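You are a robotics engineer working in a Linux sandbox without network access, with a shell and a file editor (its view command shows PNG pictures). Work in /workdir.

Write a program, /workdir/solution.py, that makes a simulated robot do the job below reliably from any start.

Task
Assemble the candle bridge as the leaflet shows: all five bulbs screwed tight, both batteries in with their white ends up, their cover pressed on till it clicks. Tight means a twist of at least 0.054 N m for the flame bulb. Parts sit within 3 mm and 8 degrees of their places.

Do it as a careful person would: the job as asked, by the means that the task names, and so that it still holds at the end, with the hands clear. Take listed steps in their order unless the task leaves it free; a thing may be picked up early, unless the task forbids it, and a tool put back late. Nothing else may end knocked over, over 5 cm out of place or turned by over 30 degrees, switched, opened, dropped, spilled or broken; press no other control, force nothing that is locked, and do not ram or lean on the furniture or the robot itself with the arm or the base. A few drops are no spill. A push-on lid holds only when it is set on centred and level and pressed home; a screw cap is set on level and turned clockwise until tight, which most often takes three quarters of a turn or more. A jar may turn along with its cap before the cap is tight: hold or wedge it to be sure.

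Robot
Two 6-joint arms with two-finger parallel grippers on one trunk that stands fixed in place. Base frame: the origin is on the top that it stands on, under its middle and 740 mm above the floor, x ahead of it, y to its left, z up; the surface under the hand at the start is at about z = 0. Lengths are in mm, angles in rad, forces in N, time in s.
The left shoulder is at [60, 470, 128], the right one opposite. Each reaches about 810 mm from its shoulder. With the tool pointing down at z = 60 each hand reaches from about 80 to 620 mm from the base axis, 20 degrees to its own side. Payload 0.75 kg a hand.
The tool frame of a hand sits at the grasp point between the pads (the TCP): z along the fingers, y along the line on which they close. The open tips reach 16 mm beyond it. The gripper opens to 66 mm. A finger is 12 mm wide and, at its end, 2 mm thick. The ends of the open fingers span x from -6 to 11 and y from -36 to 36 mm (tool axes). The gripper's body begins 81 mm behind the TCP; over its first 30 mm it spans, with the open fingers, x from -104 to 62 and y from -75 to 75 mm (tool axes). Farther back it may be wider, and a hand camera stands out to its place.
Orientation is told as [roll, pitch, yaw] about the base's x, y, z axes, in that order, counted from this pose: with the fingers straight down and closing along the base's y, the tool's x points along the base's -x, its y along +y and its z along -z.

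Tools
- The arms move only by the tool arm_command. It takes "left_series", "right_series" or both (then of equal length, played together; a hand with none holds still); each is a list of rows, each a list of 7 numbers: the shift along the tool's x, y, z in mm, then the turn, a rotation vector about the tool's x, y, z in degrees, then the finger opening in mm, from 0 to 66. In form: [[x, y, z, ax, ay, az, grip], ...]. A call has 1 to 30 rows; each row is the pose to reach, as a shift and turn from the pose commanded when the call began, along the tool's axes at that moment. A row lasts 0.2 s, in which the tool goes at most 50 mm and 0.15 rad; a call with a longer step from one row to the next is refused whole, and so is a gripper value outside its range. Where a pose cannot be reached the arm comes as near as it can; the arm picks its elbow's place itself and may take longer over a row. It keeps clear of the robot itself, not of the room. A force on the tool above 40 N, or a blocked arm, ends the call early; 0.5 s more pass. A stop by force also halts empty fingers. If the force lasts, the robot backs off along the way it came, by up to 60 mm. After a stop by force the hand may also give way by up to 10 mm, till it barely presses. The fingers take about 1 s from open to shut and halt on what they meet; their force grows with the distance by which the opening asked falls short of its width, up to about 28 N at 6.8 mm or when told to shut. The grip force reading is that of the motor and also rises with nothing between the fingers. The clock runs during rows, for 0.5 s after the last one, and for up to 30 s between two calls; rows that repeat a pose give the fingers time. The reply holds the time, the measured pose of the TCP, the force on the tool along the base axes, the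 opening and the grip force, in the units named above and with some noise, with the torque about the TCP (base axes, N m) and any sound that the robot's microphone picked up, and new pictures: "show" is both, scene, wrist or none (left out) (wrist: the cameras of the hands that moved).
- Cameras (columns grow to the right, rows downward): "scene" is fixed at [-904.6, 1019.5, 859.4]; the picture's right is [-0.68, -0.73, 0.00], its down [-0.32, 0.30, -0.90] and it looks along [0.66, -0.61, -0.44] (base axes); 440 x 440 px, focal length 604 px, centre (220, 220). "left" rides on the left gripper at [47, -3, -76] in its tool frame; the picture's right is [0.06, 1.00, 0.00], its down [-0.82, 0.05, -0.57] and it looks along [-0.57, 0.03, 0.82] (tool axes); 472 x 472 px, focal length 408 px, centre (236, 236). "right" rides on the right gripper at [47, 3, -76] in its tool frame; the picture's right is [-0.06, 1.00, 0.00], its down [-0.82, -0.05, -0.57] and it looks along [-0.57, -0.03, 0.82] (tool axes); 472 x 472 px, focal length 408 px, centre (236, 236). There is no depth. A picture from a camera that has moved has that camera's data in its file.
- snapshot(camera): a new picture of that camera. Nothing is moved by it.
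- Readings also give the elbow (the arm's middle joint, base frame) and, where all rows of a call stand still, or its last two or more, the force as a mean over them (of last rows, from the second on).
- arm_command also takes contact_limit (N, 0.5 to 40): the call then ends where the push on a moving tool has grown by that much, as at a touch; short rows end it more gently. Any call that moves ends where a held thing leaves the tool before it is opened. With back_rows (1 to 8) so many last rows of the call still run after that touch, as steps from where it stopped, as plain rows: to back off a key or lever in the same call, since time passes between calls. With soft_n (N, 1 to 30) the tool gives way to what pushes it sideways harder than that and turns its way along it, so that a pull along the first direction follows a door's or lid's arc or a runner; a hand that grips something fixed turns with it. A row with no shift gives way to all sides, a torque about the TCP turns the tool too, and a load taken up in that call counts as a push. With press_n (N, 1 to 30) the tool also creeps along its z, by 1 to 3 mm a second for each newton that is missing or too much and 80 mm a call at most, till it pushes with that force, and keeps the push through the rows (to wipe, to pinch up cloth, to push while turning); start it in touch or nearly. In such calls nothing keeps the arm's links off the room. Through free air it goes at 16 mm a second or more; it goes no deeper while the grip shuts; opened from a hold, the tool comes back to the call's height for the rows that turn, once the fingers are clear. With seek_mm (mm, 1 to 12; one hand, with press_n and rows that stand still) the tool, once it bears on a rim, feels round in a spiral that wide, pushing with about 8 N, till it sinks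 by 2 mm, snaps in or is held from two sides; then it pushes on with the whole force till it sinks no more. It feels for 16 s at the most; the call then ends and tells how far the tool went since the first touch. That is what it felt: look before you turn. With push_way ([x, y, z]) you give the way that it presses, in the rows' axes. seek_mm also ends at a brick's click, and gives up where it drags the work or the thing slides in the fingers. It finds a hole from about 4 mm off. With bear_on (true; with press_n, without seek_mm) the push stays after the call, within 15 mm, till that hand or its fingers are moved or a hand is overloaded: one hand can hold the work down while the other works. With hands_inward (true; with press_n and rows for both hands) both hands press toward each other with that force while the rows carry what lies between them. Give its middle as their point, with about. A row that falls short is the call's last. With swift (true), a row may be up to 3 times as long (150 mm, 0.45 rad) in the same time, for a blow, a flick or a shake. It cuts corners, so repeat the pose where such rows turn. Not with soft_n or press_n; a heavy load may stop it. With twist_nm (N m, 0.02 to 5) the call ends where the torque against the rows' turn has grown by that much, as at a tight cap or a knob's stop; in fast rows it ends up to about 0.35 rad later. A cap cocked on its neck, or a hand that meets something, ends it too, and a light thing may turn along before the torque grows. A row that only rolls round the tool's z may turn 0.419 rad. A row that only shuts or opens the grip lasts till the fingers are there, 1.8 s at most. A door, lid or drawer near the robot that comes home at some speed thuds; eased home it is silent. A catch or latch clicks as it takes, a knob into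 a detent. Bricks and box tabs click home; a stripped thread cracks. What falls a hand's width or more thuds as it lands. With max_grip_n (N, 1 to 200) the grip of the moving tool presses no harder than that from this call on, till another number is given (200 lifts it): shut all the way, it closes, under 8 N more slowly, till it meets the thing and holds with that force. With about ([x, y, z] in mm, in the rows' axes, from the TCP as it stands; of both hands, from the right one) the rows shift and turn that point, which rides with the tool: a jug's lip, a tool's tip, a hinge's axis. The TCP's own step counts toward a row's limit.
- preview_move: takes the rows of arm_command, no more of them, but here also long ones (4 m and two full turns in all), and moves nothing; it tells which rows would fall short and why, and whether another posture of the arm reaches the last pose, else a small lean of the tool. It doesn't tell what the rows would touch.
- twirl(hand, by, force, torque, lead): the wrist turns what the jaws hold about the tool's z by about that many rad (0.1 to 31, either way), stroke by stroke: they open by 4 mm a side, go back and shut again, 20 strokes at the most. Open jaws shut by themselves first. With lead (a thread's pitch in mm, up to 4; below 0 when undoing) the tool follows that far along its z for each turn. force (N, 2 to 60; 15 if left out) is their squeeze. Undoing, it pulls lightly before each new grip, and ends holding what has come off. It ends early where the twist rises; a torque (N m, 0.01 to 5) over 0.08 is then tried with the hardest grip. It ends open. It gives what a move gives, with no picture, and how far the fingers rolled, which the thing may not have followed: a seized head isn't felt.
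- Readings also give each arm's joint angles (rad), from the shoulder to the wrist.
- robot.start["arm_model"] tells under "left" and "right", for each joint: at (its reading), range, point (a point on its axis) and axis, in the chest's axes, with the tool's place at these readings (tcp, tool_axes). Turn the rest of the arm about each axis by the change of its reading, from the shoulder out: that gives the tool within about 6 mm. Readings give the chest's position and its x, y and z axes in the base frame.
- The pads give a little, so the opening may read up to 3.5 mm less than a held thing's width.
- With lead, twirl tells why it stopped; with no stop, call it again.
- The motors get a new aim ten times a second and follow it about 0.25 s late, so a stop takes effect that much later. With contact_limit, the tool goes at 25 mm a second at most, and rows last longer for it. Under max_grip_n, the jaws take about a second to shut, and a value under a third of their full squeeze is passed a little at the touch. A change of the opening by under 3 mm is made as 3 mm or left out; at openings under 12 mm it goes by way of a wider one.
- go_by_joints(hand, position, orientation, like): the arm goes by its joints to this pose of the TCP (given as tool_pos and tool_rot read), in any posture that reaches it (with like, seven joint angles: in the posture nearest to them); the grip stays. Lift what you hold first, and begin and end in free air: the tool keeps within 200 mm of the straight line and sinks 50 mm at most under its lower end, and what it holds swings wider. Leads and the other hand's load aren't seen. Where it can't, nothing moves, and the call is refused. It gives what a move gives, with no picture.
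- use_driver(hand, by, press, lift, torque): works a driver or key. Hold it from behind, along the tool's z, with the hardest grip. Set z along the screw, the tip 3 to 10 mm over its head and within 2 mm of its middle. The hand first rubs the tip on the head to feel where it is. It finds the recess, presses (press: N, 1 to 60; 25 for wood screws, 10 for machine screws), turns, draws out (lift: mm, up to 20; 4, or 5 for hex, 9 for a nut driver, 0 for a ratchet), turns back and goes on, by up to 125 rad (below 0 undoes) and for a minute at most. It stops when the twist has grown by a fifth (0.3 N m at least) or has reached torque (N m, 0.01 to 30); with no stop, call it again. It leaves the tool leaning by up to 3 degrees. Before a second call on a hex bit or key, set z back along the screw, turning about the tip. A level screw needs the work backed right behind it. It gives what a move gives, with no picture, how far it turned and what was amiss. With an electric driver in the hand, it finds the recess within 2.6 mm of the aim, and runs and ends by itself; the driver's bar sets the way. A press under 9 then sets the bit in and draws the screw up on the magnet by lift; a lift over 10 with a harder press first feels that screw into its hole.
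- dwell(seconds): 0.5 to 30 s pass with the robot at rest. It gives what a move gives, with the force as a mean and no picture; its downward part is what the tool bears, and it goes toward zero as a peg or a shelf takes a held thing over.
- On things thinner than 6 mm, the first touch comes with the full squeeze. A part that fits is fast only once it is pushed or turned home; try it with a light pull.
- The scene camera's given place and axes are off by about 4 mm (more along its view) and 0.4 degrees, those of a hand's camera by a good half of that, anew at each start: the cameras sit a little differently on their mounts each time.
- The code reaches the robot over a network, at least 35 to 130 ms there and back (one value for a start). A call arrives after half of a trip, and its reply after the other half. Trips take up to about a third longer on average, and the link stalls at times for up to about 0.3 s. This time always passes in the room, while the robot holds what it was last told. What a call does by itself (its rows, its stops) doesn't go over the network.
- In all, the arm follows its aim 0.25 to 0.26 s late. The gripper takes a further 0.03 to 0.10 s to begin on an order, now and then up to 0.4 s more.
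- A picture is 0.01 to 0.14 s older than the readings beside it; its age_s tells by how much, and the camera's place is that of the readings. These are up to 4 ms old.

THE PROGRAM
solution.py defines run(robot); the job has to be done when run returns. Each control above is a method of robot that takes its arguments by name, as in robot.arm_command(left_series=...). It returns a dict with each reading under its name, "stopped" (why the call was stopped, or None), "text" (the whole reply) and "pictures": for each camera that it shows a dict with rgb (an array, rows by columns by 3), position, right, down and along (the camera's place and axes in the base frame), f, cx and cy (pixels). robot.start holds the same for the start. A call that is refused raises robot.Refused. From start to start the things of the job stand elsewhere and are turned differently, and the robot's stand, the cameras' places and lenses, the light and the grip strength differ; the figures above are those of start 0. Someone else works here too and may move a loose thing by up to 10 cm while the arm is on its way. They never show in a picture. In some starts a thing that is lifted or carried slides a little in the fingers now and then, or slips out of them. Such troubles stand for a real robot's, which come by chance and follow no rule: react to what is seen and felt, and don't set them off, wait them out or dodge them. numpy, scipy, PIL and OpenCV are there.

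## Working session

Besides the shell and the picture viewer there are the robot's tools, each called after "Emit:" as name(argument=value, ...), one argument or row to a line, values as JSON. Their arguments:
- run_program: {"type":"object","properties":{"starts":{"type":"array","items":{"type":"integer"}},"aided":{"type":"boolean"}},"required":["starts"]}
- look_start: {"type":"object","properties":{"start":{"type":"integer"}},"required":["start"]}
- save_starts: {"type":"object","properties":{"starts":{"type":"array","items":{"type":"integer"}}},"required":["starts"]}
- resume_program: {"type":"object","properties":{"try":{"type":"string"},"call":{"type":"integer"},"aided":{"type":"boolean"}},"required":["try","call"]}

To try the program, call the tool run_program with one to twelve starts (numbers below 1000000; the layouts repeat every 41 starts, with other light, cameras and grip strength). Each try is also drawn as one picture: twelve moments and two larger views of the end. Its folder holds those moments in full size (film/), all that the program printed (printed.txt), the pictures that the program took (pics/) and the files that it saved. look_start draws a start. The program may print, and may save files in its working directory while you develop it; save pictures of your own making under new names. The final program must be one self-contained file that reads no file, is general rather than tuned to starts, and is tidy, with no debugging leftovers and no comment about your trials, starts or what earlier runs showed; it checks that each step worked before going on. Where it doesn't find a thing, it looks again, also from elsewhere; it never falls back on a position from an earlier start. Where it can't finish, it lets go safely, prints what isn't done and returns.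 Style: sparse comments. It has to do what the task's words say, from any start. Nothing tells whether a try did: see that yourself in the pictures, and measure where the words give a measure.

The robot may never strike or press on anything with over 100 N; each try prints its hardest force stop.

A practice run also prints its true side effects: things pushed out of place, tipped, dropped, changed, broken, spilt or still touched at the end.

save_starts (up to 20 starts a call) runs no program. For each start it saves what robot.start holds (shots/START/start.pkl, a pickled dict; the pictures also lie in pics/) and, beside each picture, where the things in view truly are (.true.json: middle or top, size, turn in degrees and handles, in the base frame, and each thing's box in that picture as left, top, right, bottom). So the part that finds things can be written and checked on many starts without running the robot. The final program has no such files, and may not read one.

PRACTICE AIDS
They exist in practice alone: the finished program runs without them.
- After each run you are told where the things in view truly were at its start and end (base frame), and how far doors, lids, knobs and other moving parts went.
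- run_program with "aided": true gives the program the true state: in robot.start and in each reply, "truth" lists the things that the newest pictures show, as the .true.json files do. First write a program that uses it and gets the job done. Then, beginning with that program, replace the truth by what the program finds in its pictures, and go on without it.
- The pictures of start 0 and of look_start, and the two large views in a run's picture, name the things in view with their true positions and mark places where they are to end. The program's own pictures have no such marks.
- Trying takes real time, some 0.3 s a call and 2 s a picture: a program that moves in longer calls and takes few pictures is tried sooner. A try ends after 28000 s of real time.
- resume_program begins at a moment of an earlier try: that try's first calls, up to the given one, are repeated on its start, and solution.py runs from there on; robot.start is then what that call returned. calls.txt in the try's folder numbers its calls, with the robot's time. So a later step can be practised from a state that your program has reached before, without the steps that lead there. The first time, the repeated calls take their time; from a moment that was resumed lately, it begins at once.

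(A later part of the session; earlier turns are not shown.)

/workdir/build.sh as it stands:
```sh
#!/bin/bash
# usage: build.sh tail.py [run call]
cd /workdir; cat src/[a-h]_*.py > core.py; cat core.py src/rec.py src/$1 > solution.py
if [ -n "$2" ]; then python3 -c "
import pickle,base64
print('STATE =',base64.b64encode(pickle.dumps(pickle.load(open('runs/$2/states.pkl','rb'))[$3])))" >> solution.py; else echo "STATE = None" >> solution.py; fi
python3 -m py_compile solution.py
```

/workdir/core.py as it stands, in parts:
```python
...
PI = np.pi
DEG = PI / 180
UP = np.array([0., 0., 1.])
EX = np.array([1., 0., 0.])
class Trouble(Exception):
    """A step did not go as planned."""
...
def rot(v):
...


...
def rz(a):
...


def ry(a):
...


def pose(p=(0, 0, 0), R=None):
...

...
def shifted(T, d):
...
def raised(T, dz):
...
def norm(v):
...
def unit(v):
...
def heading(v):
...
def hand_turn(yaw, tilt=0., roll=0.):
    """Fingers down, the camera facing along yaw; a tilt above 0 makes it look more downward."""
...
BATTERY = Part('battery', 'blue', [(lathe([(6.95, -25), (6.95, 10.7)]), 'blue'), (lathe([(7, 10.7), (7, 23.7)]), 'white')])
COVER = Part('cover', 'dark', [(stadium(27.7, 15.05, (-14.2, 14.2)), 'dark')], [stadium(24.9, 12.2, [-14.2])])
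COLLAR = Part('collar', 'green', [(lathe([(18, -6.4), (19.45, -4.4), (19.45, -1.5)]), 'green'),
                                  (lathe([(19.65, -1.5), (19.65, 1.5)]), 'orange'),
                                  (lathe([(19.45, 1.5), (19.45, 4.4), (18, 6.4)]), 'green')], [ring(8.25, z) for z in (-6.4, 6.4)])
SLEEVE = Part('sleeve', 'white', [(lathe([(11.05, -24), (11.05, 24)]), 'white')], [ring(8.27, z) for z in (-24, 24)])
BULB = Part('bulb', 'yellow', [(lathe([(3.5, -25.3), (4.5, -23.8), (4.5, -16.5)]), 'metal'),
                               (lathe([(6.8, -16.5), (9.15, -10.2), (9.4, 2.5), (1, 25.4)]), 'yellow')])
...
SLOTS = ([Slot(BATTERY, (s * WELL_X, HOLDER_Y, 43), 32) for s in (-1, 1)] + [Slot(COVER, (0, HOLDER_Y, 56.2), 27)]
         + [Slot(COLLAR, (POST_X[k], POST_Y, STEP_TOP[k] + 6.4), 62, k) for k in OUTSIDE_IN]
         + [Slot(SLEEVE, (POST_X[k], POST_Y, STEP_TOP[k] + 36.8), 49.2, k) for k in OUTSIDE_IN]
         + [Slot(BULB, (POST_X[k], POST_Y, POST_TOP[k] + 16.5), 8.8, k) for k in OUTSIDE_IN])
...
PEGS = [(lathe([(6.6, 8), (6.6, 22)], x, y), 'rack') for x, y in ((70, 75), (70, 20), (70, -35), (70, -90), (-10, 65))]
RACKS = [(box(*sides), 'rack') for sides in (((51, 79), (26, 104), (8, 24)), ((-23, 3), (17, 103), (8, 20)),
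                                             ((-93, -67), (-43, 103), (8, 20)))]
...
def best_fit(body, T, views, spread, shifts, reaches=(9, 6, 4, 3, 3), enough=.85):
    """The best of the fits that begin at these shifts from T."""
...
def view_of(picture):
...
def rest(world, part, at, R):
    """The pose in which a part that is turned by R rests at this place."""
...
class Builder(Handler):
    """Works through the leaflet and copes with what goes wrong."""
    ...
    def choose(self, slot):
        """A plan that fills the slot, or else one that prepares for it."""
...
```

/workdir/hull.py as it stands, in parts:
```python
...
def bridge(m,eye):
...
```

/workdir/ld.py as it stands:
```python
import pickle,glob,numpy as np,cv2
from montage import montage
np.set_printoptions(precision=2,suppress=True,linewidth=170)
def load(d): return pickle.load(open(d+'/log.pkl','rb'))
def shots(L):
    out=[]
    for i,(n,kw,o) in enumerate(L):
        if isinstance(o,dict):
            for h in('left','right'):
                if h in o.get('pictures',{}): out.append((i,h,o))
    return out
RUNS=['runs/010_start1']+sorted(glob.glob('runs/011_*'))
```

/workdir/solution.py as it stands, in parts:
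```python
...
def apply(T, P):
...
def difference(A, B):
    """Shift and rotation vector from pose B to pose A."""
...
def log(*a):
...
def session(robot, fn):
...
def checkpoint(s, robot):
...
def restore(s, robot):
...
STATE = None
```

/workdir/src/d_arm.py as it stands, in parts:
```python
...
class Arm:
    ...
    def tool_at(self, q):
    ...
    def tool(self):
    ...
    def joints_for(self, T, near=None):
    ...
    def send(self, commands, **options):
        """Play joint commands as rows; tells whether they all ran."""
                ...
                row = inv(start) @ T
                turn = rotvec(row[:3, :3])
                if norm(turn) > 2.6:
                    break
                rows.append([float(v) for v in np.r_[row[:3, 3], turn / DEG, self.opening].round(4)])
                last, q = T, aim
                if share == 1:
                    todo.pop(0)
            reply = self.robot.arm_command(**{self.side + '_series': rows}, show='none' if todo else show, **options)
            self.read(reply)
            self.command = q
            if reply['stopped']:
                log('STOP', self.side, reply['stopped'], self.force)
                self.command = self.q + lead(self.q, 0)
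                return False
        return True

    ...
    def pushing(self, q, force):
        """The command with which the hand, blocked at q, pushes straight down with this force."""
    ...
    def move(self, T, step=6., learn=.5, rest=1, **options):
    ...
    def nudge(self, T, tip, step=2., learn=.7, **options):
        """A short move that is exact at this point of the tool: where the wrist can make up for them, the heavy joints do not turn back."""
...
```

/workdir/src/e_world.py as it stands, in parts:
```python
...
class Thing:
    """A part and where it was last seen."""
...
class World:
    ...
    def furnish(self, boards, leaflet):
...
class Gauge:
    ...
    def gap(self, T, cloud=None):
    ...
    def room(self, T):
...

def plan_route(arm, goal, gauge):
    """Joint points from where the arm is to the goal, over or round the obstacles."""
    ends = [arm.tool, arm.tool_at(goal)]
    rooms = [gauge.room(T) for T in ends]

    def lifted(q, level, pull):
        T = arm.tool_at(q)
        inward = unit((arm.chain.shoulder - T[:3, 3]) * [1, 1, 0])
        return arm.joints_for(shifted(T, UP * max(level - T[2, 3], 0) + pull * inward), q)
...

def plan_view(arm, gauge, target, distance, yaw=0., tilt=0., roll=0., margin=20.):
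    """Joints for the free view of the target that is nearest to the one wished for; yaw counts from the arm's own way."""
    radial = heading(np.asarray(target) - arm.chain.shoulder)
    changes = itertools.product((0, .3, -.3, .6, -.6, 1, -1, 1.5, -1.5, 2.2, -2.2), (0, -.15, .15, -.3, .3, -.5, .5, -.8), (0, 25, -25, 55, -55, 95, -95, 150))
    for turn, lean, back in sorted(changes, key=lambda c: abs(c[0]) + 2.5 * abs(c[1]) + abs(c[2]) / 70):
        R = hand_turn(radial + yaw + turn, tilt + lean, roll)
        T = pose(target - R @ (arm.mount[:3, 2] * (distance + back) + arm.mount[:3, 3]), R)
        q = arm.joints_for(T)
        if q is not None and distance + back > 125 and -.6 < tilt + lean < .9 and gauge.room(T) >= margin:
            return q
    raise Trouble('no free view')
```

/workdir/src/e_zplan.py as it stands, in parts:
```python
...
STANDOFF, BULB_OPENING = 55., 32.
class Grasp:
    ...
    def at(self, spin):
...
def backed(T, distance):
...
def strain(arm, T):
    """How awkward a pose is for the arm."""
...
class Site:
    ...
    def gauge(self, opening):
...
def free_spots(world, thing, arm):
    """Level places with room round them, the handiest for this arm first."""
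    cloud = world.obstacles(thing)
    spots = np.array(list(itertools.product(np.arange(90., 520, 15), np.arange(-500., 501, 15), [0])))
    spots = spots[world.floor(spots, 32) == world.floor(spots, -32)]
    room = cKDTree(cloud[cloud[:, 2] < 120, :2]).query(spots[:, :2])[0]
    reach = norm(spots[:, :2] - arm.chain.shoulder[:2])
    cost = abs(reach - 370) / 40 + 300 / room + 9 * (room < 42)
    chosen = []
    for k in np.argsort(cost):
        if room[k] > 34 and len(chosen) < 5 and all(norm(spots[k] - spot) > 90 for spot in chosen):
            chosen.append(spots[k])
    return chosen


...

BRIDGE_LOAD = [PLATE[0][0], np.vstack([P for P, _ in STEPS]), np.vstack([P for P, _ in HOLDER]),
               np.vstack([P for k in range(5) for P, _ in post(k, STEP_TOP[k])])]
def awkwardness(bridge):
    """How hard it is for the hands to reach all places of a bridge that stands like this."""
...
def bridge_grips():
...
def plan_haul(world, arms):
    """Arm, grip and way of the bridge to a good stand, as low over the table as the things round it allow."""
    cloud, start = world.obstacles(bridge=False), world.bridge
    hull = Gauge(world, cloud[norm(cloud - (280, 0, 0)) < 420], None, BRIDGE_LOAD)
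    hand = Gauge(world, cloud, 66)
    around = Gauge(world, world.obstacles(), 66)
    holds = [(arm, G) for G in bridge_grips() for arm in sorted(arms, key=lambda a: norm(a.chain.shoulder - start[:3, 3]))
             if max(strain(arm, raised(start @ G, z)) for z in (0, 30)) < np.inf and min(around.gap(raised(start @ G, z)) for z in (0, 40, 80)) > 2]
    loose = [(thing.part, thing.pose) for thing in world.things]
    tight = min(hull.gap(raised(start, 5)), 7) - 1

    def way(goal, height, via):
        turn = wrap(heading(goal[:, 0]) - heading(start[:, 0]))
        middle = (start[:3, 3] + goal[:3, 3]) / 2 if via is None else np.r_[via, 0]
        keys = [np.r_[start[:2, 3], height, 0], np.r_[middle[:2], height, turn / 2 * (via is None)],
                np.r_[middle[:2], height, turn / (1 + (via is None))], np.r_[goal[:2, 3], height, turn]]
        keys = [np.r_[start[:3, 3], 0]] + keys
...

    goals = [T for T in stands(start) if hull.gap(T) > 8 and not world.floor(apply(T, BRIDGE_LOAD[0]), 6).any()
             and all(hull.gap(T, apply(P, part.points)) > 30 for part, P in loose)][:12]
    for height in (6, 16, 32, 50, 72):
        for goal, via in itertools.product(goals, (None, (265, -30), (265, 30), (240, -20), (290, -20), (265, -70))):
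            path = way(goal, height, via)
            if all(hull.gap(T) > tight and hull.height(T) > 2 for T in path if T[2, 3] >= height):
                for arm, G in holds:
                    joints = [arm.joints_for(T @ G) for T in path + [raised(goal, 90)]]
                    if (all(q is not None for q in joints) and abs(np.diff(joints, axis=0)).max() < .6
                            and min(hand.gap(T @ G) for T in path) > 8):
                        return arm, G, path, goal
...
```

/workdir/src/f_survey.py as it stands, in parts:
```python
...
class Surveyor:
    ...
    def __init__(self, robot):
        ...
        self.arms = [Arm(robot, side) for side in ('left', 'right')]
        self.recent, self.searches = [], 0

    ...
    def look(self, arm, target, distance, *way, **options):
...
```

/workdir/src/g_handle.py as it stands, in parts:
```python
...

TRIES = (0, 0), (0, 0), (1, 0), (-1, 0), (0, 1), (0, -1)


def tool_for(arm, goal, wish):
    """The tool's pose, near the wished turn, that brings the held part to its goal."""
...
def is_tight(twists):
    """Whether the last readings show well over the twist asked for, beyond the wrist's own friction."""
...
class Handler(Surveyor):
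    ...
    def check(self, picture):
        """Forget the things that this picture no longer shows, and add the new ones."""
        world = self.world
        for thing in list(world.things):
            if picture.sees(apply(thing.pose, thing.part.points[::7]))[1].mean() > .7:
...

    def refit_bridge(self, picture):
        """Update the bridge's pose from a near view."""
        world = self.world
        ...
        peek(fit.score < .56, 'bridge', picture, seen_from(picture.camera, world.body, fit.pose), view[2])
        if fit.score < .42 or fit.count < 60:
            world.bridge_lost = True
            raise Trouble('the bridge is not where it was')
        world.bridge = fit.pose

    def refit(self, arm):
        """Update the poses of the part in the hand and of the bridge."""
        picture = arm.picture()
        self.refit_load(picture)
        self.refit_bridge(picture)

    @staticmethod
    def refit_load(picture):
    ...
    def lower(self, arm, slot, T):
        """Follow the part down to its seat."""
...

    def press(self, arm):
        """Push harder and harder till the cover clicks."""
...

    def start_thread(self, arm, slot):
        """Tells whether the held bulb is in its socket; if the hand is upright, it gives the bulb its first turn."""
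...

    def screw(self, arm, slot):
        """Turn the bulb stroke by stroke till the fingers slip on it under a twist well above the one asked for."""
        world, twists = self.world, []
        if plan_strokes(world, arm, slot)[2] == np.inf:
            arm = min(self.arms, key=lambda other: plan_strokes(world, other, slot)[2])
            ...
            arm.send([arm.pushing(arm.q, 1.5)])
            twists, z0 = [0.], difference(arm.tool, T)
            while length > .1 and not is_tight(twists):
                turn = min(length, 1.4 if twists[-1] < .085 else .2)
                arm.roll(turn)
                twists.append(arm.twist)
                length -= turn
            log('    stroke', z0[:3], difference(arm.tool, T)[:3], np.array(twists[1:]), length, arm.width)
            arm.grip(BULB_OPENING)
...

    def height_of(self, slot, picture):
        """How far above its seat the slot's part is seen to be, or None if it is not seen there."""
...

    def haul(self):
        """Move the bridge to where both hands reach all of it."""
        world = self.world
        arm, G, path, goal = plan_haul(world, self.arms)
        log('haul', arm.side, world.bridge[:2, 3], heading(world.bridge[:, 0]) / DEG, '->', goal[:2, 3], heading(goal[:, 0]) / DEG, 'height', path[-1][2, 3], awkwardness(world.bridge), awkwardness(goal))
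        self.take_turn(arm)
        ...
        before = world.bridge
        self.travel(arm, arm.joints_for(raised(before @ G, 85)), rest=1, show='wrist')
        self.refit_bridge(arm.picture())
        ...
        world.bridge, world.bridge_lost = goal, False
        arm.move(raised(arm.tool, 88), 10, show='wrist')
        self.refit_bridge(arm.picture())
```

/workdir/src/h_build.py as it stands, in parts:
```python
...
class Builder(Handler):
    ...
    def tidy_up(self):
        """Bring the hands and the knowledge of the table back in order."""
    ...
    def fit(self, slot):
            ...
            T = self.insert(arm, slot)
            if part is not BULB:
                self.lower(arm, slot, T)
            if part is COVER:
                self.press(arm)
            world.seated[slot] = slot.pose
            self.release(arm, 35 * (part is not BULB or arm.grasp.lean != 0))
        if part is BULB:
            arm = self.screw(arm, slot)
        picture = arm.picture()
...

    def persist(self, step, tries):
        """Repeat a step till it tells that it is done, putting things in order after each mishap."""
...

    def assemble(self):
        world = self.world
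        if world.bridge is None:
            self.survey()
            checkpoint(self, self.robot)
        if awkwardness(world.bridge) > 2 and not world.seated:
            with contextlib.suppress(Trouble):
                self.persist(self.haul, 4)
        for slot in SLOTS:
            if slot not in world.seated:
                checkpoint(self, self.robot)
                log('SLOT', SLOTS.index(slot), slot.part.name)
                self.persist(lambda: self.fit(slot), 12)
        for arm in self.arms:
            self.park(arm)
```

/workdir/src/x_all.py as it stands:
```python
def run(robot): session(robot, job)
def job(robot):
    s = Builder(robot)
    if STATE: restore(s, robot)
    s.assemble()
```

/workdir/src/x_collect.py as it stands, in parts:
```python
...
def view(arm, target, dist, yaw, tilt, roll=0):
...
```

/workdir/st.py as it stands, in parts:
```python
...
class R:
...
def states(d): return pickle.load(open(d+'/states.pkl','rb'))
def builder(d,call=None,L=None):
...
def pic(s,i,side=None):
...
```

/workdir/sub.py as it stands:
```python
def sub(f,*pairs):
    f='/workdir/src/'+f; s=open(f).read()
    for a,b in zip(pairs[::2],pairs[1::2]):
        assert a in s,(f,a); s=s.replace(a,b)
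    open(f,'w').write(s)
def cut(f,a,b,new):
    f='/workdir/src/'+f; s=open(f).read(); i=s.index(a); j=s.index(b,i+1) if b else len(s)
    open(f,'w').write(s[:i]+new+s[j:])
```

```bash
cd /workdir && python3 - <<'EOF'
from sub import *
cut('e_world.py','def plan_route(arm, goal, gauge):','def plan_view','''def plan_hop(arm, start, goal, gauge):
    """The freest way up, across and down between two joint points, and how much room it has to spare."""
    ends = [arm.tool_at(start), arm.tool_at(goal)]
    rooms = [gauge.room(T) for T in ends]

    def lifted(q, level, pull):
        T = arm.tool_at(q)
        inward = unit((arm.chain.shoulder - T[:3, 3]) * [1, 1, 0])
        return arm.joints_for(shifted(T, UP * max(level - T[2, 3], 0) + pull * inward), q)

    def worst(points):
        least = np.inf
        for a, b in zip(points, points[1:]):
            for s in np.linspace(0, 1, int(abs(b - a).max() / .04) + 2)[1:]:
                T = arm.tool_at(a + (b - a) * s)
                need = min([22.] + [room - 1 + .25 * norm(T[:3, 3] - end[:3, 3]) for room, end in zip(rooms, ends)])
                least = min(least, gauge.room(T) - need)
                if least < best[0]:
                    return least
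        return least

    best = (-np.inf, [])
    low = min(T[2, 3] for T in ends)
    for rise, pull in sorted(itertools.product((0, 40, 80, 120, 170, 220), (0, 50, 120, -70)), key=lambda w: w[0] + 1.5 * abs(w[1])):
        tops = [lifted(q, low + rise, pull) for q in (start, goal)]
        if all(q is not None for q in tops):
            steps = [lifted(q, min(low + rise, T[2, 3] + 30), 0) for q, T in zip((start, goal), ends)]
            points = [q for q in (start, steps[0], tops[0], tops[1], steps[1], goal) if q is not None]
            slack = worst(points)
            if slack > best[0]:
                best = (slack, points)
            if slack >= 0:
                break
    return best


def plan_route(arm, goal, gauge):
    """Joint points from where the arm is to the goal, if need be by way of a place high in the open."""
    slack, points = plan_hop(arm, arm.q, goal, gauge)
    for (x, y), roll in itertools.product(((270, 90), (250, 200), (290, 370)), (goal[5], arm.q[5])):
        if slack < -3:
            hub = np.r_[arm.joints_for(pose((x, -arm.chain.sign * y, 240), hand_turn(-arm.chain.sign)))[:5], roll]
            hops = plan_hop(arm, arm.q, hub, gauge), plan_hop(arm, hub, goal, gauge)
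            if min(hops[0][0], hops[1][0], gauge.room(arm.tool_at(hub)) - 22) > slack:
                slack, points = min(hops[0][0], hops[1][0]), hops[0][1] + hops[1][1]
    if slack < -12:
        raise Trouble('no free way for the arm')
    return [a + (b - a) * s for a, b in zip(points, points[1:]) for s in np.arange(1, 7) / 6]


''')
sub('e_zplan.py','''    holds = [(arm, G) for G in bridge_grips() for arm in sorted(arms, key=lambda a: norm(a.chain.shoulder - start[:3, 3]))
             if max(strain(arm, raised(start @ G, z)) for z in (0, 30)) < np.inf and min(around.gap(raised(start @ G, z)) for z in (0, 40, 80)) > 2]
''','''    holds = [(strain(arm, raised(start @ G, OVER_POSTS)) + 12 * norm(G[:2, 2]), arm, G) for G in bridge_grips() for arm in arms
             if min(around.gap(raised(start @ G, z)) for z in (0, 40, 80)) > 1.2]
    holds = [(arm, G) for cost, arm, G in sorted(holds, key=lambda hold: hold[0]) if cost < np.inf]
''','raised(goal, 90)','raised(goal, OVER_POSTS + 5)','''BRIDGE_LOAD = [''','''OVER_POSTS = 85.
BRIDGE_LOAD = [''',
'''    room = cKDTree(cloud[cloud[:, 2] < 120, :2]).query(spots[:, :2])[0]
''','''    room = np.minimum(cKDTree(cloud[cloud[:, 2] < 120, :2]).query(spots[:, :2])[0], 545 - abs(spots[:, 1]))
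''')
sub('g_handle.py','raised(before @ G, 85)','raised(before @ G, OVER_POSTS)','raised(arm.tool, 88)','raised(arm.tool, OVER_POSTS)')
EOF
./build.sh x_all.py; cat > tw.py <<'EOF'
from st import *
import json,sys
KINDS={'battery':BATTERY,'battery cover':COVER,'candle collar':COLLAR,'candle sleeve':SLEEVE,'flame bulb':BULB}
def truth(n):
    tr={}
    for f in glob.glob('shots/%d/pics/*.true.json'%n):
        for t in json.load(open(f))['things']: tr[t['name'],tuple(t['centre'])]=t
    return list(tr.values())
def true_builder(n):
    s=Builder(R(pickle.load(open('shots/%d/start.pkl'%n,'rb')))); w=s.world; tr=truth(n)
    b=[t for t in tr if t['name']=='candle bridge']
    if not b: return None
    b=b[0]; w.bridge=pose((*b['centre'][:2],0),rz(b['yaw']*DEG))
    boards=[]
    for sg,ex in ((1,PEGS),(-1,RACKS)):
        t=[t for t in tr if t['name']=='parts board' and t['centre'][1]*sg>0]
        boards.append((pose((*t[0]['centre'][:2],0),rz(t[0]['yaw']*DEG)) if t else pose((280,sg*305,0)),ex))
    lf=[t for t in tr if 'leaflet' in t['name']]
    w.furnish(boards,pose((lf[0]['centre'][0]-96,lf[0]['centre'][1],0),rz(lf[0]['yaw']*DEG)) if lf else pose((470,0,0)))
    for t in tr:
        if t['name'] in KINDS:
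            p=KINDS[t['name']]; Rm=rz(t['yaw']*DEG)@(np.eye(3) if t['tilt']<45 else rot(PI/2*EX) if p is COVER else ry(PI/2))
            w.things.append(Thing(p,rest(w,p,np.array(t['centre']),Rm)))
    for a in s.arms: a.calibrated=True
    return s
if __name__=='__main__':
    print([ (t['name'],t['centre'],t['yaw']) for t in truth(13) if t['name'] not in KINDS])
    for n in range(41):
        s=true_builder(n)
        if s is None: print(n,'none'); continue
        w=s.world; B=w.bridge; t=time.time()
        try:
            arm,G,path,goal=plan_haul(w,s.arms); print(n,len(w.things),arm.side,'lean %.2f'%norm(G[:2,2]),B[:2,3],int(heading(B[:,0])/DEG),'%.0f'%awkwardness(B),'->',goal[:2,3],int(heading(goal[:,0])/DEG),'%.1f'%awkwardness(goal),'h',path[-1][2,3],'%.1f s'%(time.time()-t))
        except Trouble as e: print(n,e,B[:2,3],int(heading(B[:,0])/DEG))
EOF
python3 tw.py; python3 - <<'EOF'
from st import *
s=builder('runs/025_start9',139); w=s.world
plan,direct=s.choose(SLOTS[5]); arm=plan.target.arm
T=plan.start@plan.grasp.at(plan.spin);t=time.time()
r=plan_route(arm,arm.joints_for(backed(T,STANDOFF)),s.gauge(arm)); print(time.time()-t,np.array([arm.tool_at(q)[:3,3] for q in r[5::6]]).round().tolist())
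EOF
```

```text
[('candle bridge', [369.0, -20.0, 64.0], -86.0)]
0 15 left lean 0.00 [213. -21.] -23 8 -> [237.24 -26.02] -165 2.1 h 6.0 1.0 s
1 15 right lean 0.00 [236. -32.] -169 4 -> [237.24 -26.02] -165 2.1 h 6.0 0.5 s
2 15 right lean 0.00 [220. -83.] -151 8 -> [224.24 -41.02] -165 2.6 h 16.0 0.6 s
3 15 right lean 0.00 [314. -34.] -14 17 -> [239.76 -98.98] 14 2.6 h 6.0 0.6 s
4 15 right lean 0.00 [334.  12.] 165 17 -> [237.24 -26.02] -165 2.1 h 6.0 0.9 s
5 15 right lean 0.00 [317. -45.] -88 32 -> [237.24 -26.02] -165 2.1 h 16.0 0.6 s
6 15 left lean 0.00 [272. -10.] -51 22 -> [237.24 -26.02] -165 2.1 h 6.0 0.5 s
7 15 left lean 0.00 [287.  -5.] -36 17 -> [237.24 -26.02] -165 2.1 h 6.0 0.5 s
8 15 right lean 0.12 [343. -16.] 10 29 -> [239.76 -98.98] 14 2.6 h 6.0 0.6 s
9 15 right lean 0.00 [221. -69.] -170 5 -> [237.24 -26.02] -165 2.1 h 6.0 0.6 s
10 15 right lean 0.00 [222.  -8.] 145 16 -> [237.24 -26.02] -165 2.1 h 6.0 0.5 s
11 15 right lean 0.00 [324. -63.] -95 32 -> [237.24 -26.02] -165 2.1 h 16.0 0.6 s
12 15 left lean 0.00 [241.  32.] 126 16 -> [237.24 -26.02] -165 2.1 h 16.0 0.6 s
13 15 right lean 0.24 [369. -20.] -86 44 -> [237.24 -26.02] -165 2.1 h 6.0 0.6 s
14 15 left lean 0.00 [302.  24.] -19 20 -> [237.24 -26.02] -165 2.1 h 16.0 0.9 s
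15 15 left lean 0.00 [321.  52.] -69 43 -> [237.24 -26.02] -165 2.1 h 16.0 0.6 s
16 14 right lean 0.12 [235. -45.] 130 15 -> [270.61  19.89] 175 8.9 h 16.0 0.4 s
17 15 right lean 0.00 [269. -12.] -86 30 -> [237.24 -26.02] -165 2.1 h 6.0 0.4 s
18 15 right lean 0.00 [283. -58.] -150 13 -> [237.24 -26.02] -165 2.1 h 16.0 0.6 s
19 15 right lean 0.00 [361. -43.] 24 29 -> [239.76 -98.98] 14 2.6 h 6.0 0.6 s
20 15 right lean 0.00 [361.   3.] 138 19 -> [237.24 -26.02] -165 2.1 h 6.0 0.5 s
21 15 right lean 0.00 [218. -10.] -165 7 -> [270.61 -10.11] 175 5.2 h 6.0 0.4 s
22 15 right lean 0.00 [341. -55.] -175 18 -> [237.24 -26.02] -165 2.1 h 6.0 0.5 s
23 14 right lean 0.00 [194. -63.] 58 9 -> [270.61  19.89] 175 8.9 h 16.0 0.4 s
24 15 right lean 0.00 [233. -11.] -155 7 -> [237.24 -26.02] -165 2.1 h 6.0 0.6 s
25 15 right lean 0.00 [351. -58.] 169 15 -> [237.24 -26.02] -165 2.1 h 6.0 0.5 s
26 15 left lean 0.00 [345.   2.] -6 30 -> [237.24 -26.02] -165 2.1 h 6.0 0.6 s
27 15 right lean 0.00 [337. -59.] -54 25 -> [237.24 -26.02] -165 2.1 h 16.0 0.7 s
28 15 right lean 0.00 [295. -15.] 53 26 -> [239.76 -98.98] 14 2.6 h 6.0 0.6 s
29 15 right lean 0.00 [265. -65.] -9 5 -> [239.76 -98.98] 14 2.6 h 6.0 0.5 s
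30 15 right lean 0.24 [347.  -9.] 0 30 -> [239.76 -98.98] 14 2.6 h 6.0 0.6 s
31 15 left lean 0.00 [255.  47.] -100 36 -> [237.24 -26.02] -165 2.1 h 16.0 0.7 s
32 15 right lean 0.00 [256. -45.] -162 4 -> [224.24 -41.02] -165 2.6 h 6.0 0.5 s
33 15 right lean 0.00 [299.  -8.] 137 10 -> [237.24 -26.02] -165 2.1 h 6.0 0.6 s
34 15 right lean 0.00 [294. -49.] -14 11 -> [239.76 -98.98] 14 2.6 h 6.0 0.6 s
35 15 left lean 0.00 [285.  45.] -117 37 -> [237.24 -26.02] -165 2.1 h 16.0 0.6 s
36 15 right lean 0.00 [316.  22.] -152 27 -> [237.24 -26.02] -165 2.1 h 6.0 0.6 s
37 15 right lean 0.00 [352. -43.] 81 31 -> [237.24 -26.02] -165 2.1 h 16.0 0.6 s
38 15 right lean 0.12 [274.   9.] 22 25 -> [239.76 -98.98] 14 2.6 h 6.0 0.6 s
39 15 right lean 0.24 [351.  -4.] -91 44 -> [237.24 -26.02] -165 2.1 h 6.0 0.5 s
40 15 right lean 0.00 [215. -45.] -62 14 -> [237.24 -26.02] -165 2.1 h 16.0 0.6 s
0.65195631980896 [[138.0, -89.0, 113.0], [138.0, -89.0, 123.0], [270.0, 90.0, 240.0], [270.0, 90.0, 240.0], [270.0, 90.0, 240.0], [270.0, 90.0, 240.0], [270.0, 90.0, 240.0], [270.0, 90.0, 240.0], [145.0, 209.0, 82.0], [145.0, 209.0, 82.0], [145.0, 209.0, 82.0]]
```

```bash
cd /workdir && cat > t.py <<'EOF'
from st import *
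rng=np.random.default_rng(0)
for d in ('runs/025_start20','runs/025_start6'):
  L=load(d); C=sorted(states(d))
  for c in C[3::2]:
    s=builder(d,c,L); w=s.world; p=pic(s,c)
    if p is None: continue
    out=[]
    for k in range(7):
        dd=np.zeros(3) if k==0 else np.r_[unit(rng.normal(size=2))*(15,25,40,56,70,100)[k-1],0]
        flat=pose(w.bridge[:3,3]*[1,1,0]+dd,rz(heading(w.bridge[:,0])))
        shifts = [(0, 0, 0)] + [(x, y, 0) for x, y in ((7, 0), (-7, 0), (0, 7), (0, -7))]
        fit=best_fit(w.body,flat,[view_of(p)],[6, 6, .5, .002, .002, .05], shifts, (16, 12, 8, 5, 3, 3), .58)
        out.append('%.2f/%d/%.0f'%(fit.score,fit.count,norm(fit.pose[:3,3]-w.bridge[:3,3])))
    print(c,len(w.seated),*out)
EOF
python3 t.py
```

```text
105 2 0.74/390/0 0.74/391/0 0.38/394/26 0.13/515/45 0.11/515/52 0.28/123/79 0.16/278/107
152 4 0.69/472/0 0.29/476/4 0.22/401/22 0.14/392/40 0.08/519/62 0.37/194/69 0.99/36/98
188 6 0.69/755/0 0.38/768/4 0.13/745/16 0.12/921/37 0.25/951/55 0.19/355/70 0.20/422/93
223 8 0.69/829/0 0.42/814/2 0.11/740/31 0.11/665/33 0.14/816/52 0.10/455/73 0.07/687/92
421 10 0.68/531/0 0.16/457/13 0.15/685/15 0.26/30/39 0.11/379/65 0.00/0/70 0.05/759/107
458 12 0.66/663/0 0.12/831/15 0.12/727/18 0.07/642/50 0.32/18/60 0.09/611/75 0.00/0/100
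531 14 0.67/322/0 0.68/323/0 0.09/337/21 0.11/272/35 0.11/286/63 0.15/349/61 0.79/21/98
649 16 0.64/502/0 0.64/498/0 0.12/660/18 0.09/505/44 0.10/422/60 0.14/327/67 0.08/396/89
77 2 0.82/439/0 0.17/464/7 0.18/395/20 0.25/398/40 0.08/652/56 0.10/578/67 0.41/125/110
126 4 0.58/824/0 0.58/824/0 0.21/672/25 0.25/331/44 0.10/676/61 0.32/303/68 0.36/101/105
161 6 0.64/546/0 0.24/592/11 0.12/435/20 0.08/293/39 0.10/742/50 0.36/159/79 0.06/814/99
198 8 0.74/740/0 0.74/741/0 0.10/762/31 0.09/665/35 0.12/788/54 0.10/681/70 0.08/587/101
233 10 0.66/521/0 0.23/566/10 0.30/403/18 0.46/163/42 0.47/98/66 0.20/162/67 0.23/132/100
273 12 0.59/732/0 0.59/733/0 0.10/727/18 0.08/856/43 0.20/556/50 0.08/794/77 0.11/449/98
363 14 0.75/797/0 0.74/798/0 0.27/769/8 0.18/601/37 0.11/836/50 0.11/521/72 0.19/754/104
469 16 0.71/620/0 0.71/618/0 0.20/608/22 0.08/867/29 0.08/873/63 0.12/311/68 0.12/409/100
```

```bash
cd /workdir && python3 montage.py v/m.png 3 1 runs/025_start20/peek_05_bridge.png runs/025_start20/peek_06_bridge.png runs/025_start20/peek_08_bridge.png
```

```text
(no output)
```

View /workdir/v/m.png

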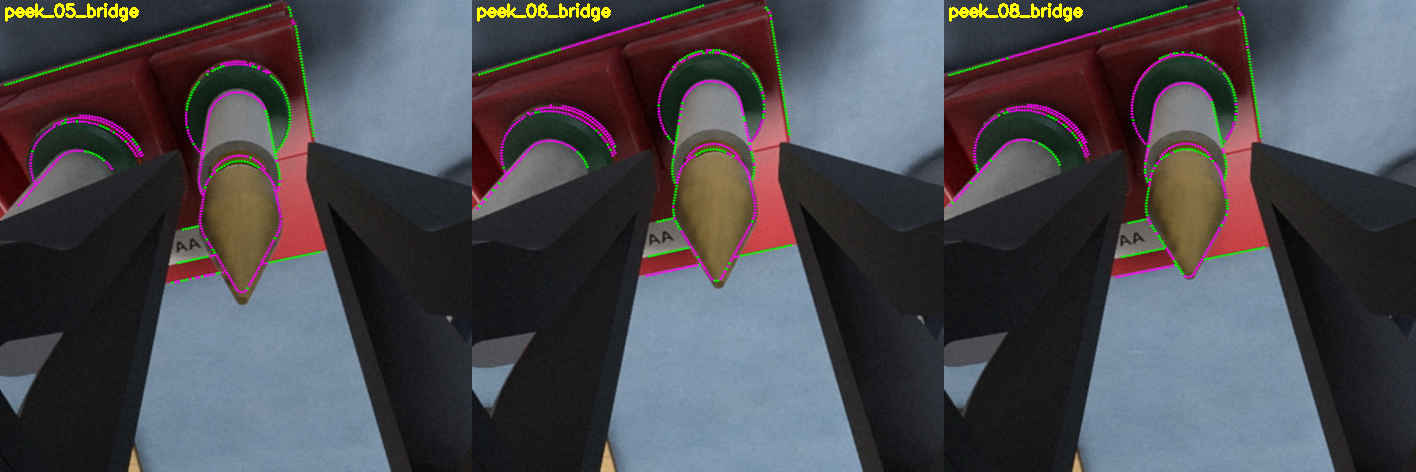

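```bash
cd /workdir && python3 - <<'EOF'
from sub import *
sub('g_handle.py','''        if fit.score < .42 or fit.count < 60:
            world.bridge_lost = True
            raise Trouble('the bridge is not where it was')
        world.bridge = fit.pose
''','''        if fit.count < 60:
            return
        if fit.score < .42:
            world.bridge_lost = True
            raise Trouble('the bridge is not where it was')
        world.bridge = fit.pose
''','"""Update the bridge\'s pose from a near view."""','"""Update the bridge\'s pose from a near view, if that shows enough of it."""',
'''TRIES = (0, 0), (0, 0), (1, 0), (-1, 0), (0, 1), (0, -1)
''','''TRIES = (0, 0), (0, 0), (1, 0), (-1, 0), (0, 1), (0, -1)
SWAY = np.array([[0, 0, 0, np.sin(a), 1.3 * np.sin(1.5 * a), 2.5 * np.sin(a / 2)] for a in np.arange(1, 15).clip(0, 12) * PI / 3]) * DEG
THREAD, PITCH = 4.7, 1.87
''')
cut('g_handle.py','    def press(self, arm):','    def start_thread','''    def press(self, arm, T):
        """Work the cover down over its neck with a swaying wrist, then push harder and harder till it clicks."""
        def push(force, sway):
            height = arm.tool[2, 3] - T[2, 3]
            q = arm.joints_for(raised(T, np.clip(height, 0, 8)), arm.q)
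            log('    press', force, sway, difference(arm.tool, T) * [1, 1, 1, 57, 57, 57], arm.force)
            if q is None or height < -6 or not arm.send(arm.pushing(q, force) + SWAY * sway):
                raise Trouble('the cover did not click')

        arm.move(raised(T, 15), 4, 0)
        arm.nudge(raised(T, 10), apply(arm.hold, (0, 0, -COVER.half)), learn=0)
        for force, sway in ((5, .3), (7, .6), (7, .9), (8, 1.2), (8, 1.5)):
            if arm.tool[2, 3] - T[2, 3] > 3.2:
                push(force, sway)
        for force in range(11, 36, 3):
            if 'snap' not in arm.heard:
                push(force, .3)
        if 'snap' not in arm.heard:
            raise Trouble('the cover did not click')

''')
sub('g_handle.py','''            log('    stroke', z0[:3]''','''            height = world.seated[slot][2, 3] - slot.pose[2, 3] - turned * PITCH / (2 * PI)
            world.seated[slot] = raised(slot.pose, max(height, 0) * (not is_tight(twists)))
            log('    stroke', z0[:3]''','''            twists, z0 = [0.], difference(arm.tool, T)
            while length > .1 and not is_tight(twists):
                turn = min(length, 1.4 if twists[-1] < .085 else .2)
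                arm.roll(turn)
                twists.append(arm.twist)
                length -= turn
''','''            z0 = difference(arm.tool, T)  #DEV
            twists, turned = [0.], 0.
            while turned < length - .1 and not is_tight(twists):
                turn = min(length - turned, 1.4 if twists[-1] < .085 else .2)
                arm.roll(turn)
                twists.append(arm.twist)
                turned += turn
''','''        world, twists = self.world, []
''','''        world = self.world
''','np.array(twists[1:]), length, arm.width','np.array(twists[1:]), turned, arm.width',
'''    def haul(self):
        """Move the bridge to where both hands reach all of it."""
        world = self.world
        arm, G, path, goal = plan_haul(world, self.arms)
''','''    def inspect(self, arm, slot):
        """Make sure that the slot's part is seen on its seat, if need be from several sides."""
        world, picture = self.world, arm.picture()
        place = apply(world.bridge, slot.pose[:3, 3])
        for yaw in (None, 0, 1.3, -1.3):
            if yaw is not None:
                picture = self.look(arm, place, 170, yaw, -.1)
            self.refit_bridge(picture)
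            height = self.height_of(slot, picture)
            if height is not None and height < 2.8:
                return
            log('NOTE not seen seated', height)
        del world.seated[slot]
        world.leads.append((slot.part, place))
        raise Trouble('the %s does not sit in its place' % slot.part.name)

    def haul(self):
        """Move the bridge to where both hands reach all of it, if that gains enough."""
        world = self.world
        arm, G, path, goal = plan_haul(world, self.arms)
        if awkwardness(goal) > awkwardness(world.bridge) - 2:
            return
        self.hauls += 1
''')
sub('f_survey.py','self.recent, self.searches = [], 0','self.recent, self.searches, self.hauls = [], 0, 0')
sub('h_build.py','''            if part is not BULB:
                self.lower(arm, slot, T)
            if part is COVER:
                self.press(arm)
            world.seated[slot] = slot.pose
''','''            if part is COVER:
                self.press(arm, T)
            elif part is not BULB:
                self.lower(arm, slot, T)
            world.seated[slot] = raised(slot.pose, (THREAD - .5) * (part is BULB))
''','''        picture = arm.picture()
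        self.refit_bridge(picture)
        self.height_of(slot, picture)
        return True
''','''        self.inspect(arm, slot)
        return True
''')
cut('h_build.py','    def assemble(self):',None,'''    def assemble(self):
        world = self.world
        if world.bridge is None:  #DEV
            self.persist(self.survey, 2)  #DEDENT
            checkpoint(self, self.robot)
        self.done = list(world.seated)  #DEV
        for slot in SLOTS:
            if slot in self.done: continue  #DEV
            checkpoint(self, self.robot)
            log('SLOT', SLOTS.index(slot), slot.part.name)
            if awkwardness(world.bridge) > 4.5 and self.hauls < 6 and world.missing_from_bridge(BULB) == 5:
                with contextlib.suppress(Trouble):
                    self.persist(self.haul, 3)
            self.persist(lambda: self.fit(slot), 14)
            self.done.append(slot)

    def finish(self):
        """Let go of everything and take the hands clear."""
        for step in (self.withdraw, self.park):
            for arm in self.arms:
                with contextlib.suppress(Trouble):
                    step(arm)


def run(robot):
    builder = Builder(robot)
    if STATE: restore(builder, robot)  #DEV
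    try:
        builder.assemble()
    except Trouble as trouble:
        print('Stopped: %s.' % trouble)
    finally:
        builder.finish()
        left = collections.Counter(slot.part.name for slot in SLOTS if slot not in builder.done)
        print('Not fitted: %s.' % ', '.join('%s (%d)' % item for item in left.items()) if left else 'The candle bridge is assembled.')
''')
sub('h_build.py','world.missing_from_bridge(BULB) == 5','not any(other.part is BULB for other in world.seated)')
sub('f_survey.py','self.recent, self.searches, self.hauls = [], 0, 0','self.recent, self.done, self.searches, self.hauls = [], [], 0, 0')
sub('h_build.py','''            checkpoint(self, self.robot)
        self.done''','''        self.done''')
open('/workdir/src/x_all.py','w').write('''_run = run
def run(robot): session(robot, _run)
''')
sub('d_arm.py','''            reply = self.robot.arm_command(**{self.side + '_series': rows}, show='none' if todo else show, **options)
''','''            try:
                reply = self.robot.arm_command(**{self.side + '_series': rows}, show='none' if todo else show, **options)
            except self.robot.Refused as refusal:
                raise Trouble(str(refusal)) from refusal
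''')
EOF
grep -n "persist" -A18 src/h_build.py | sed -n 1,20p; grep CHECKPOINT -A1 runs/025_start6/dbg.txt | grep -B1 "SLOT 2"; ./build.sh x_all.py 025_start6 77; grep -c . solution.py
```

```text
128:    def persist(self, step, tries):
129-        """Repeat a step till it tells that it is done, putting things in order after each mishap."""
130-        trouble = None
131-        for _ in range(tries):
132-            try:
133-                if trouble:
134-                    self.tidy_up()
135-                trouble = None
136-                if step() is not False:
137-                    return
138-            except Trouble as error:
139-                log('TROUBLE', error, _tb.extract_tb(error.__traceback__)[-1].name)
140-                trouble = error
141-        raise trouble or Trouble('no headway')
142-
143-    def assemble(self):
144-        world = self.world
145-        if world.bridge is None:  #DEV
146:            self.persist(self.survey, 2)  #DEDENT
147-        self.done = list(world.seated)  #DEV
CHECKPOINT 77
SLOT 2 cover
1630
```

```bash
cd /workdir && python3 - <<'EOF'
from sub import *
cut('h_build.py','    def persist(self','    def assemble','''    def persist(self, step, tries):
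        """Repeat a step till it tells that it is done, putting things in order after each mishap."""
        for _ in range(tries):
            try:
                if self.trouble:
                    self.tidy_up()
                self.trouble = None
                if step() is not False:
                    return
            except Trouble as trouble:
                log('TROUBLE', trouble, _tb.extract_tb(trouble.__traceback__)[-1].name)
                self.trouble = trouble
        raise self.trouble or Trouble('no headway')

''')
sub('f_survey.py','self.recent, self.done, self.searches, self.hauls = [], [], 0, 0','self.recent, self.done, self.trouble = [], [], None\n        self.searches = self.hauls = 0')
open('/workdir/src/x_cover.py','w').write('''_run = run
_log = log
def log(*a):
    _log(*a)
    if a[:2] == ('SLOT', 3): raise Trouble('enough')
def run(robot): session(robot, _run)
''')
EOF
./build.sh x_cover.py 025_start6 77
```

```text
(no output)
```

Emit:
resume_program(
  try="025_start6",
  call=77,
)

```text
start 6: the program ran to its end; ended at 269 s after 23 calls; force stops 0; side effects: none; picture: runs/026_start6/film.png
truly, at the start (base frame, mm): candle bridge middle [272.0, -10.0, 64.0], turned -51.0 degrees; candle collar middle [198.0, 251.0, 7.0], turned 90.0 degrees; candle sleeve middle [486.0, 262.0, 32.0], turned 108.0 degrees; candle collar middle [218.0, 427.0, 11.0], turned 2.0 degrees; candle sleeve middle [500.0, 191.0, 32.0], turned 34.0 degrees; candle sleeve middle [398.0, 333.0, 32.0], turned -90.0 degrees; candle sleeve middle [555.0, 267.0, 24.0], turned 2.0 degrees; candle collar middle [422.0, 257.0, 15.0], turned 148.0 degrees; candle sleeve middle [360.0, 380.0, 32.0], turned -170.0 degrees;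 battery middle [528.0, -367.0, 33.0], turned -73.0 degrees; battery middle [516.0, -450.0, 25.0], turned 161.0 degrees; flame bulb middle [215.0, -379.0, 26.0], turned -19.0 degrees; flame bulb middle [231.0, -279.0, 34.0], turned 57.0 degrees; flame bulb middle [289.0, -423.0, 34.0], turned 35.0 degrees; flame bulb middle [483.0, -276.0, 34.0], turned -160.0 degrees; flame bulb middle [336.0, -394.0, 34.0], turned 132.0 degrees
truly, at the end (base frame, mm): candle bridge middle [260.0, -90.0, 64.0], turned 12.0 degrees; candle collar middle [198.0, 251.0, 7.0], turned 90.0 degrees; candle sleeve middle [486.0, 262.0, 32.0], turned 108.0 degrees; candle collar middle [218.0, 427.0, 11.0], turned 2.0 degrees; candle sleeve middle [500.0, 191.0, 32.0], turned 34.0 degrees; candle collar middle [242.0, 356.0, 15.0], turned -36.0 degrees; candle sleeve middle [398.0, 333.0, 32.0], turned -90.0 degrees; candle collar middle [306.0, 366.0, 15.0], turned -96.0 degrees; candle sleeve middle [555.0, 267.0, 24.0], turned 2.0 degrees; candle collar middle [422.0, 257.0, 15.0], turned 148.0 degrees; candle sleeve middle [360.0, 380.0, 32.0], turned -170.0 degrees; flame bulb middle [215.0, -379.0, 26.0], turned -19.0 degrees; flame bulb middle [231.0, -279.0, 34.0], turned 57.0 degrees; flame bulb middle [289.0, -423.0, 34.0], turned 35.0 degrees; flame bulb middle [483.0, -276.0, 34.0], turned -160.0 degrees; flame bulb middle [336.0, -394.0, 34.0], turned 132.0 degrees
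Stopped: enough.
Not fitted: collar (5), sleeve (5), bulb (5).
```

```bash
cd /workdir && cat runs/026_start6/dbg.txt | cut -c1-150
```

```text
CHECKPOINT 77
SLOT 2 cover
  pick cover right [ 397.23 -425.15   22.81] up 1.00 lean 0 cost 2.45 score 0.88 165 [ 0.2   0.03 -0.14  0.03  0.07 -0.31]
    at [-0.96  0.39  0.72 -0.03 -0.07 -0.04]
    grip 54.2 26.3
    load 0.89 174 [ 0.01  0.   -0.03  0.02 -0.55 -0.12]
    bridge 0.88 524 [ 0.53 -0.19 -0.16  0.03 -0.05  0.08]
    load 0.90 174 [-0.04  0.01  0.08  0.08  0.22  0.09]
    bridge 0.90 697 [-0.17  0.05  0.17  0.02  0.03 -0.06]
    down 10 [ 0.58 -0.89 -1.46  0.07 -0.13  0.19]
    down 5 [-0.17 -1.91 -0.96  0.14 -0.14 -0.15]
    down -4.5 [-1.77  1.31  0.4   0.42  0.17 -0.18] [0.  1.1 5. ]
    press 5 0.3 [-0.3   0.44  9.66  0.05 -0.04  0.09] [-0.2  1.   6.1]
    press 7 0.6 [-0.62 -0.7   6.46 -0.22  0.21  0.47] [-1.  -1.6  4.9]
    press 7 0.9 [-0.6   0.04  3.84 -0.12 -0.02  0.48] [-0.3  0.4  3.1]
    press 11 0.3 [-1.12 -1.82  0.63 -0.68  0.11  0.31] [-3.8 -6.9  4.5]
HEARD snap
    bridge 0.88 814 [-1.11 -2.04 -0.07 -0.1  -0.01 -0.6 ]
    seen cover 0.73 185 22996 0.75 [ 0.05 -0.02  0.25 -0.26 -0.41  0.45]
CHECKPOINT 98
SLOT 3 collar
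real 35.07 cpu 3.44
```

```bash
cd /workdir && ./build.sh x_all.py
```

```text
(no output)
```

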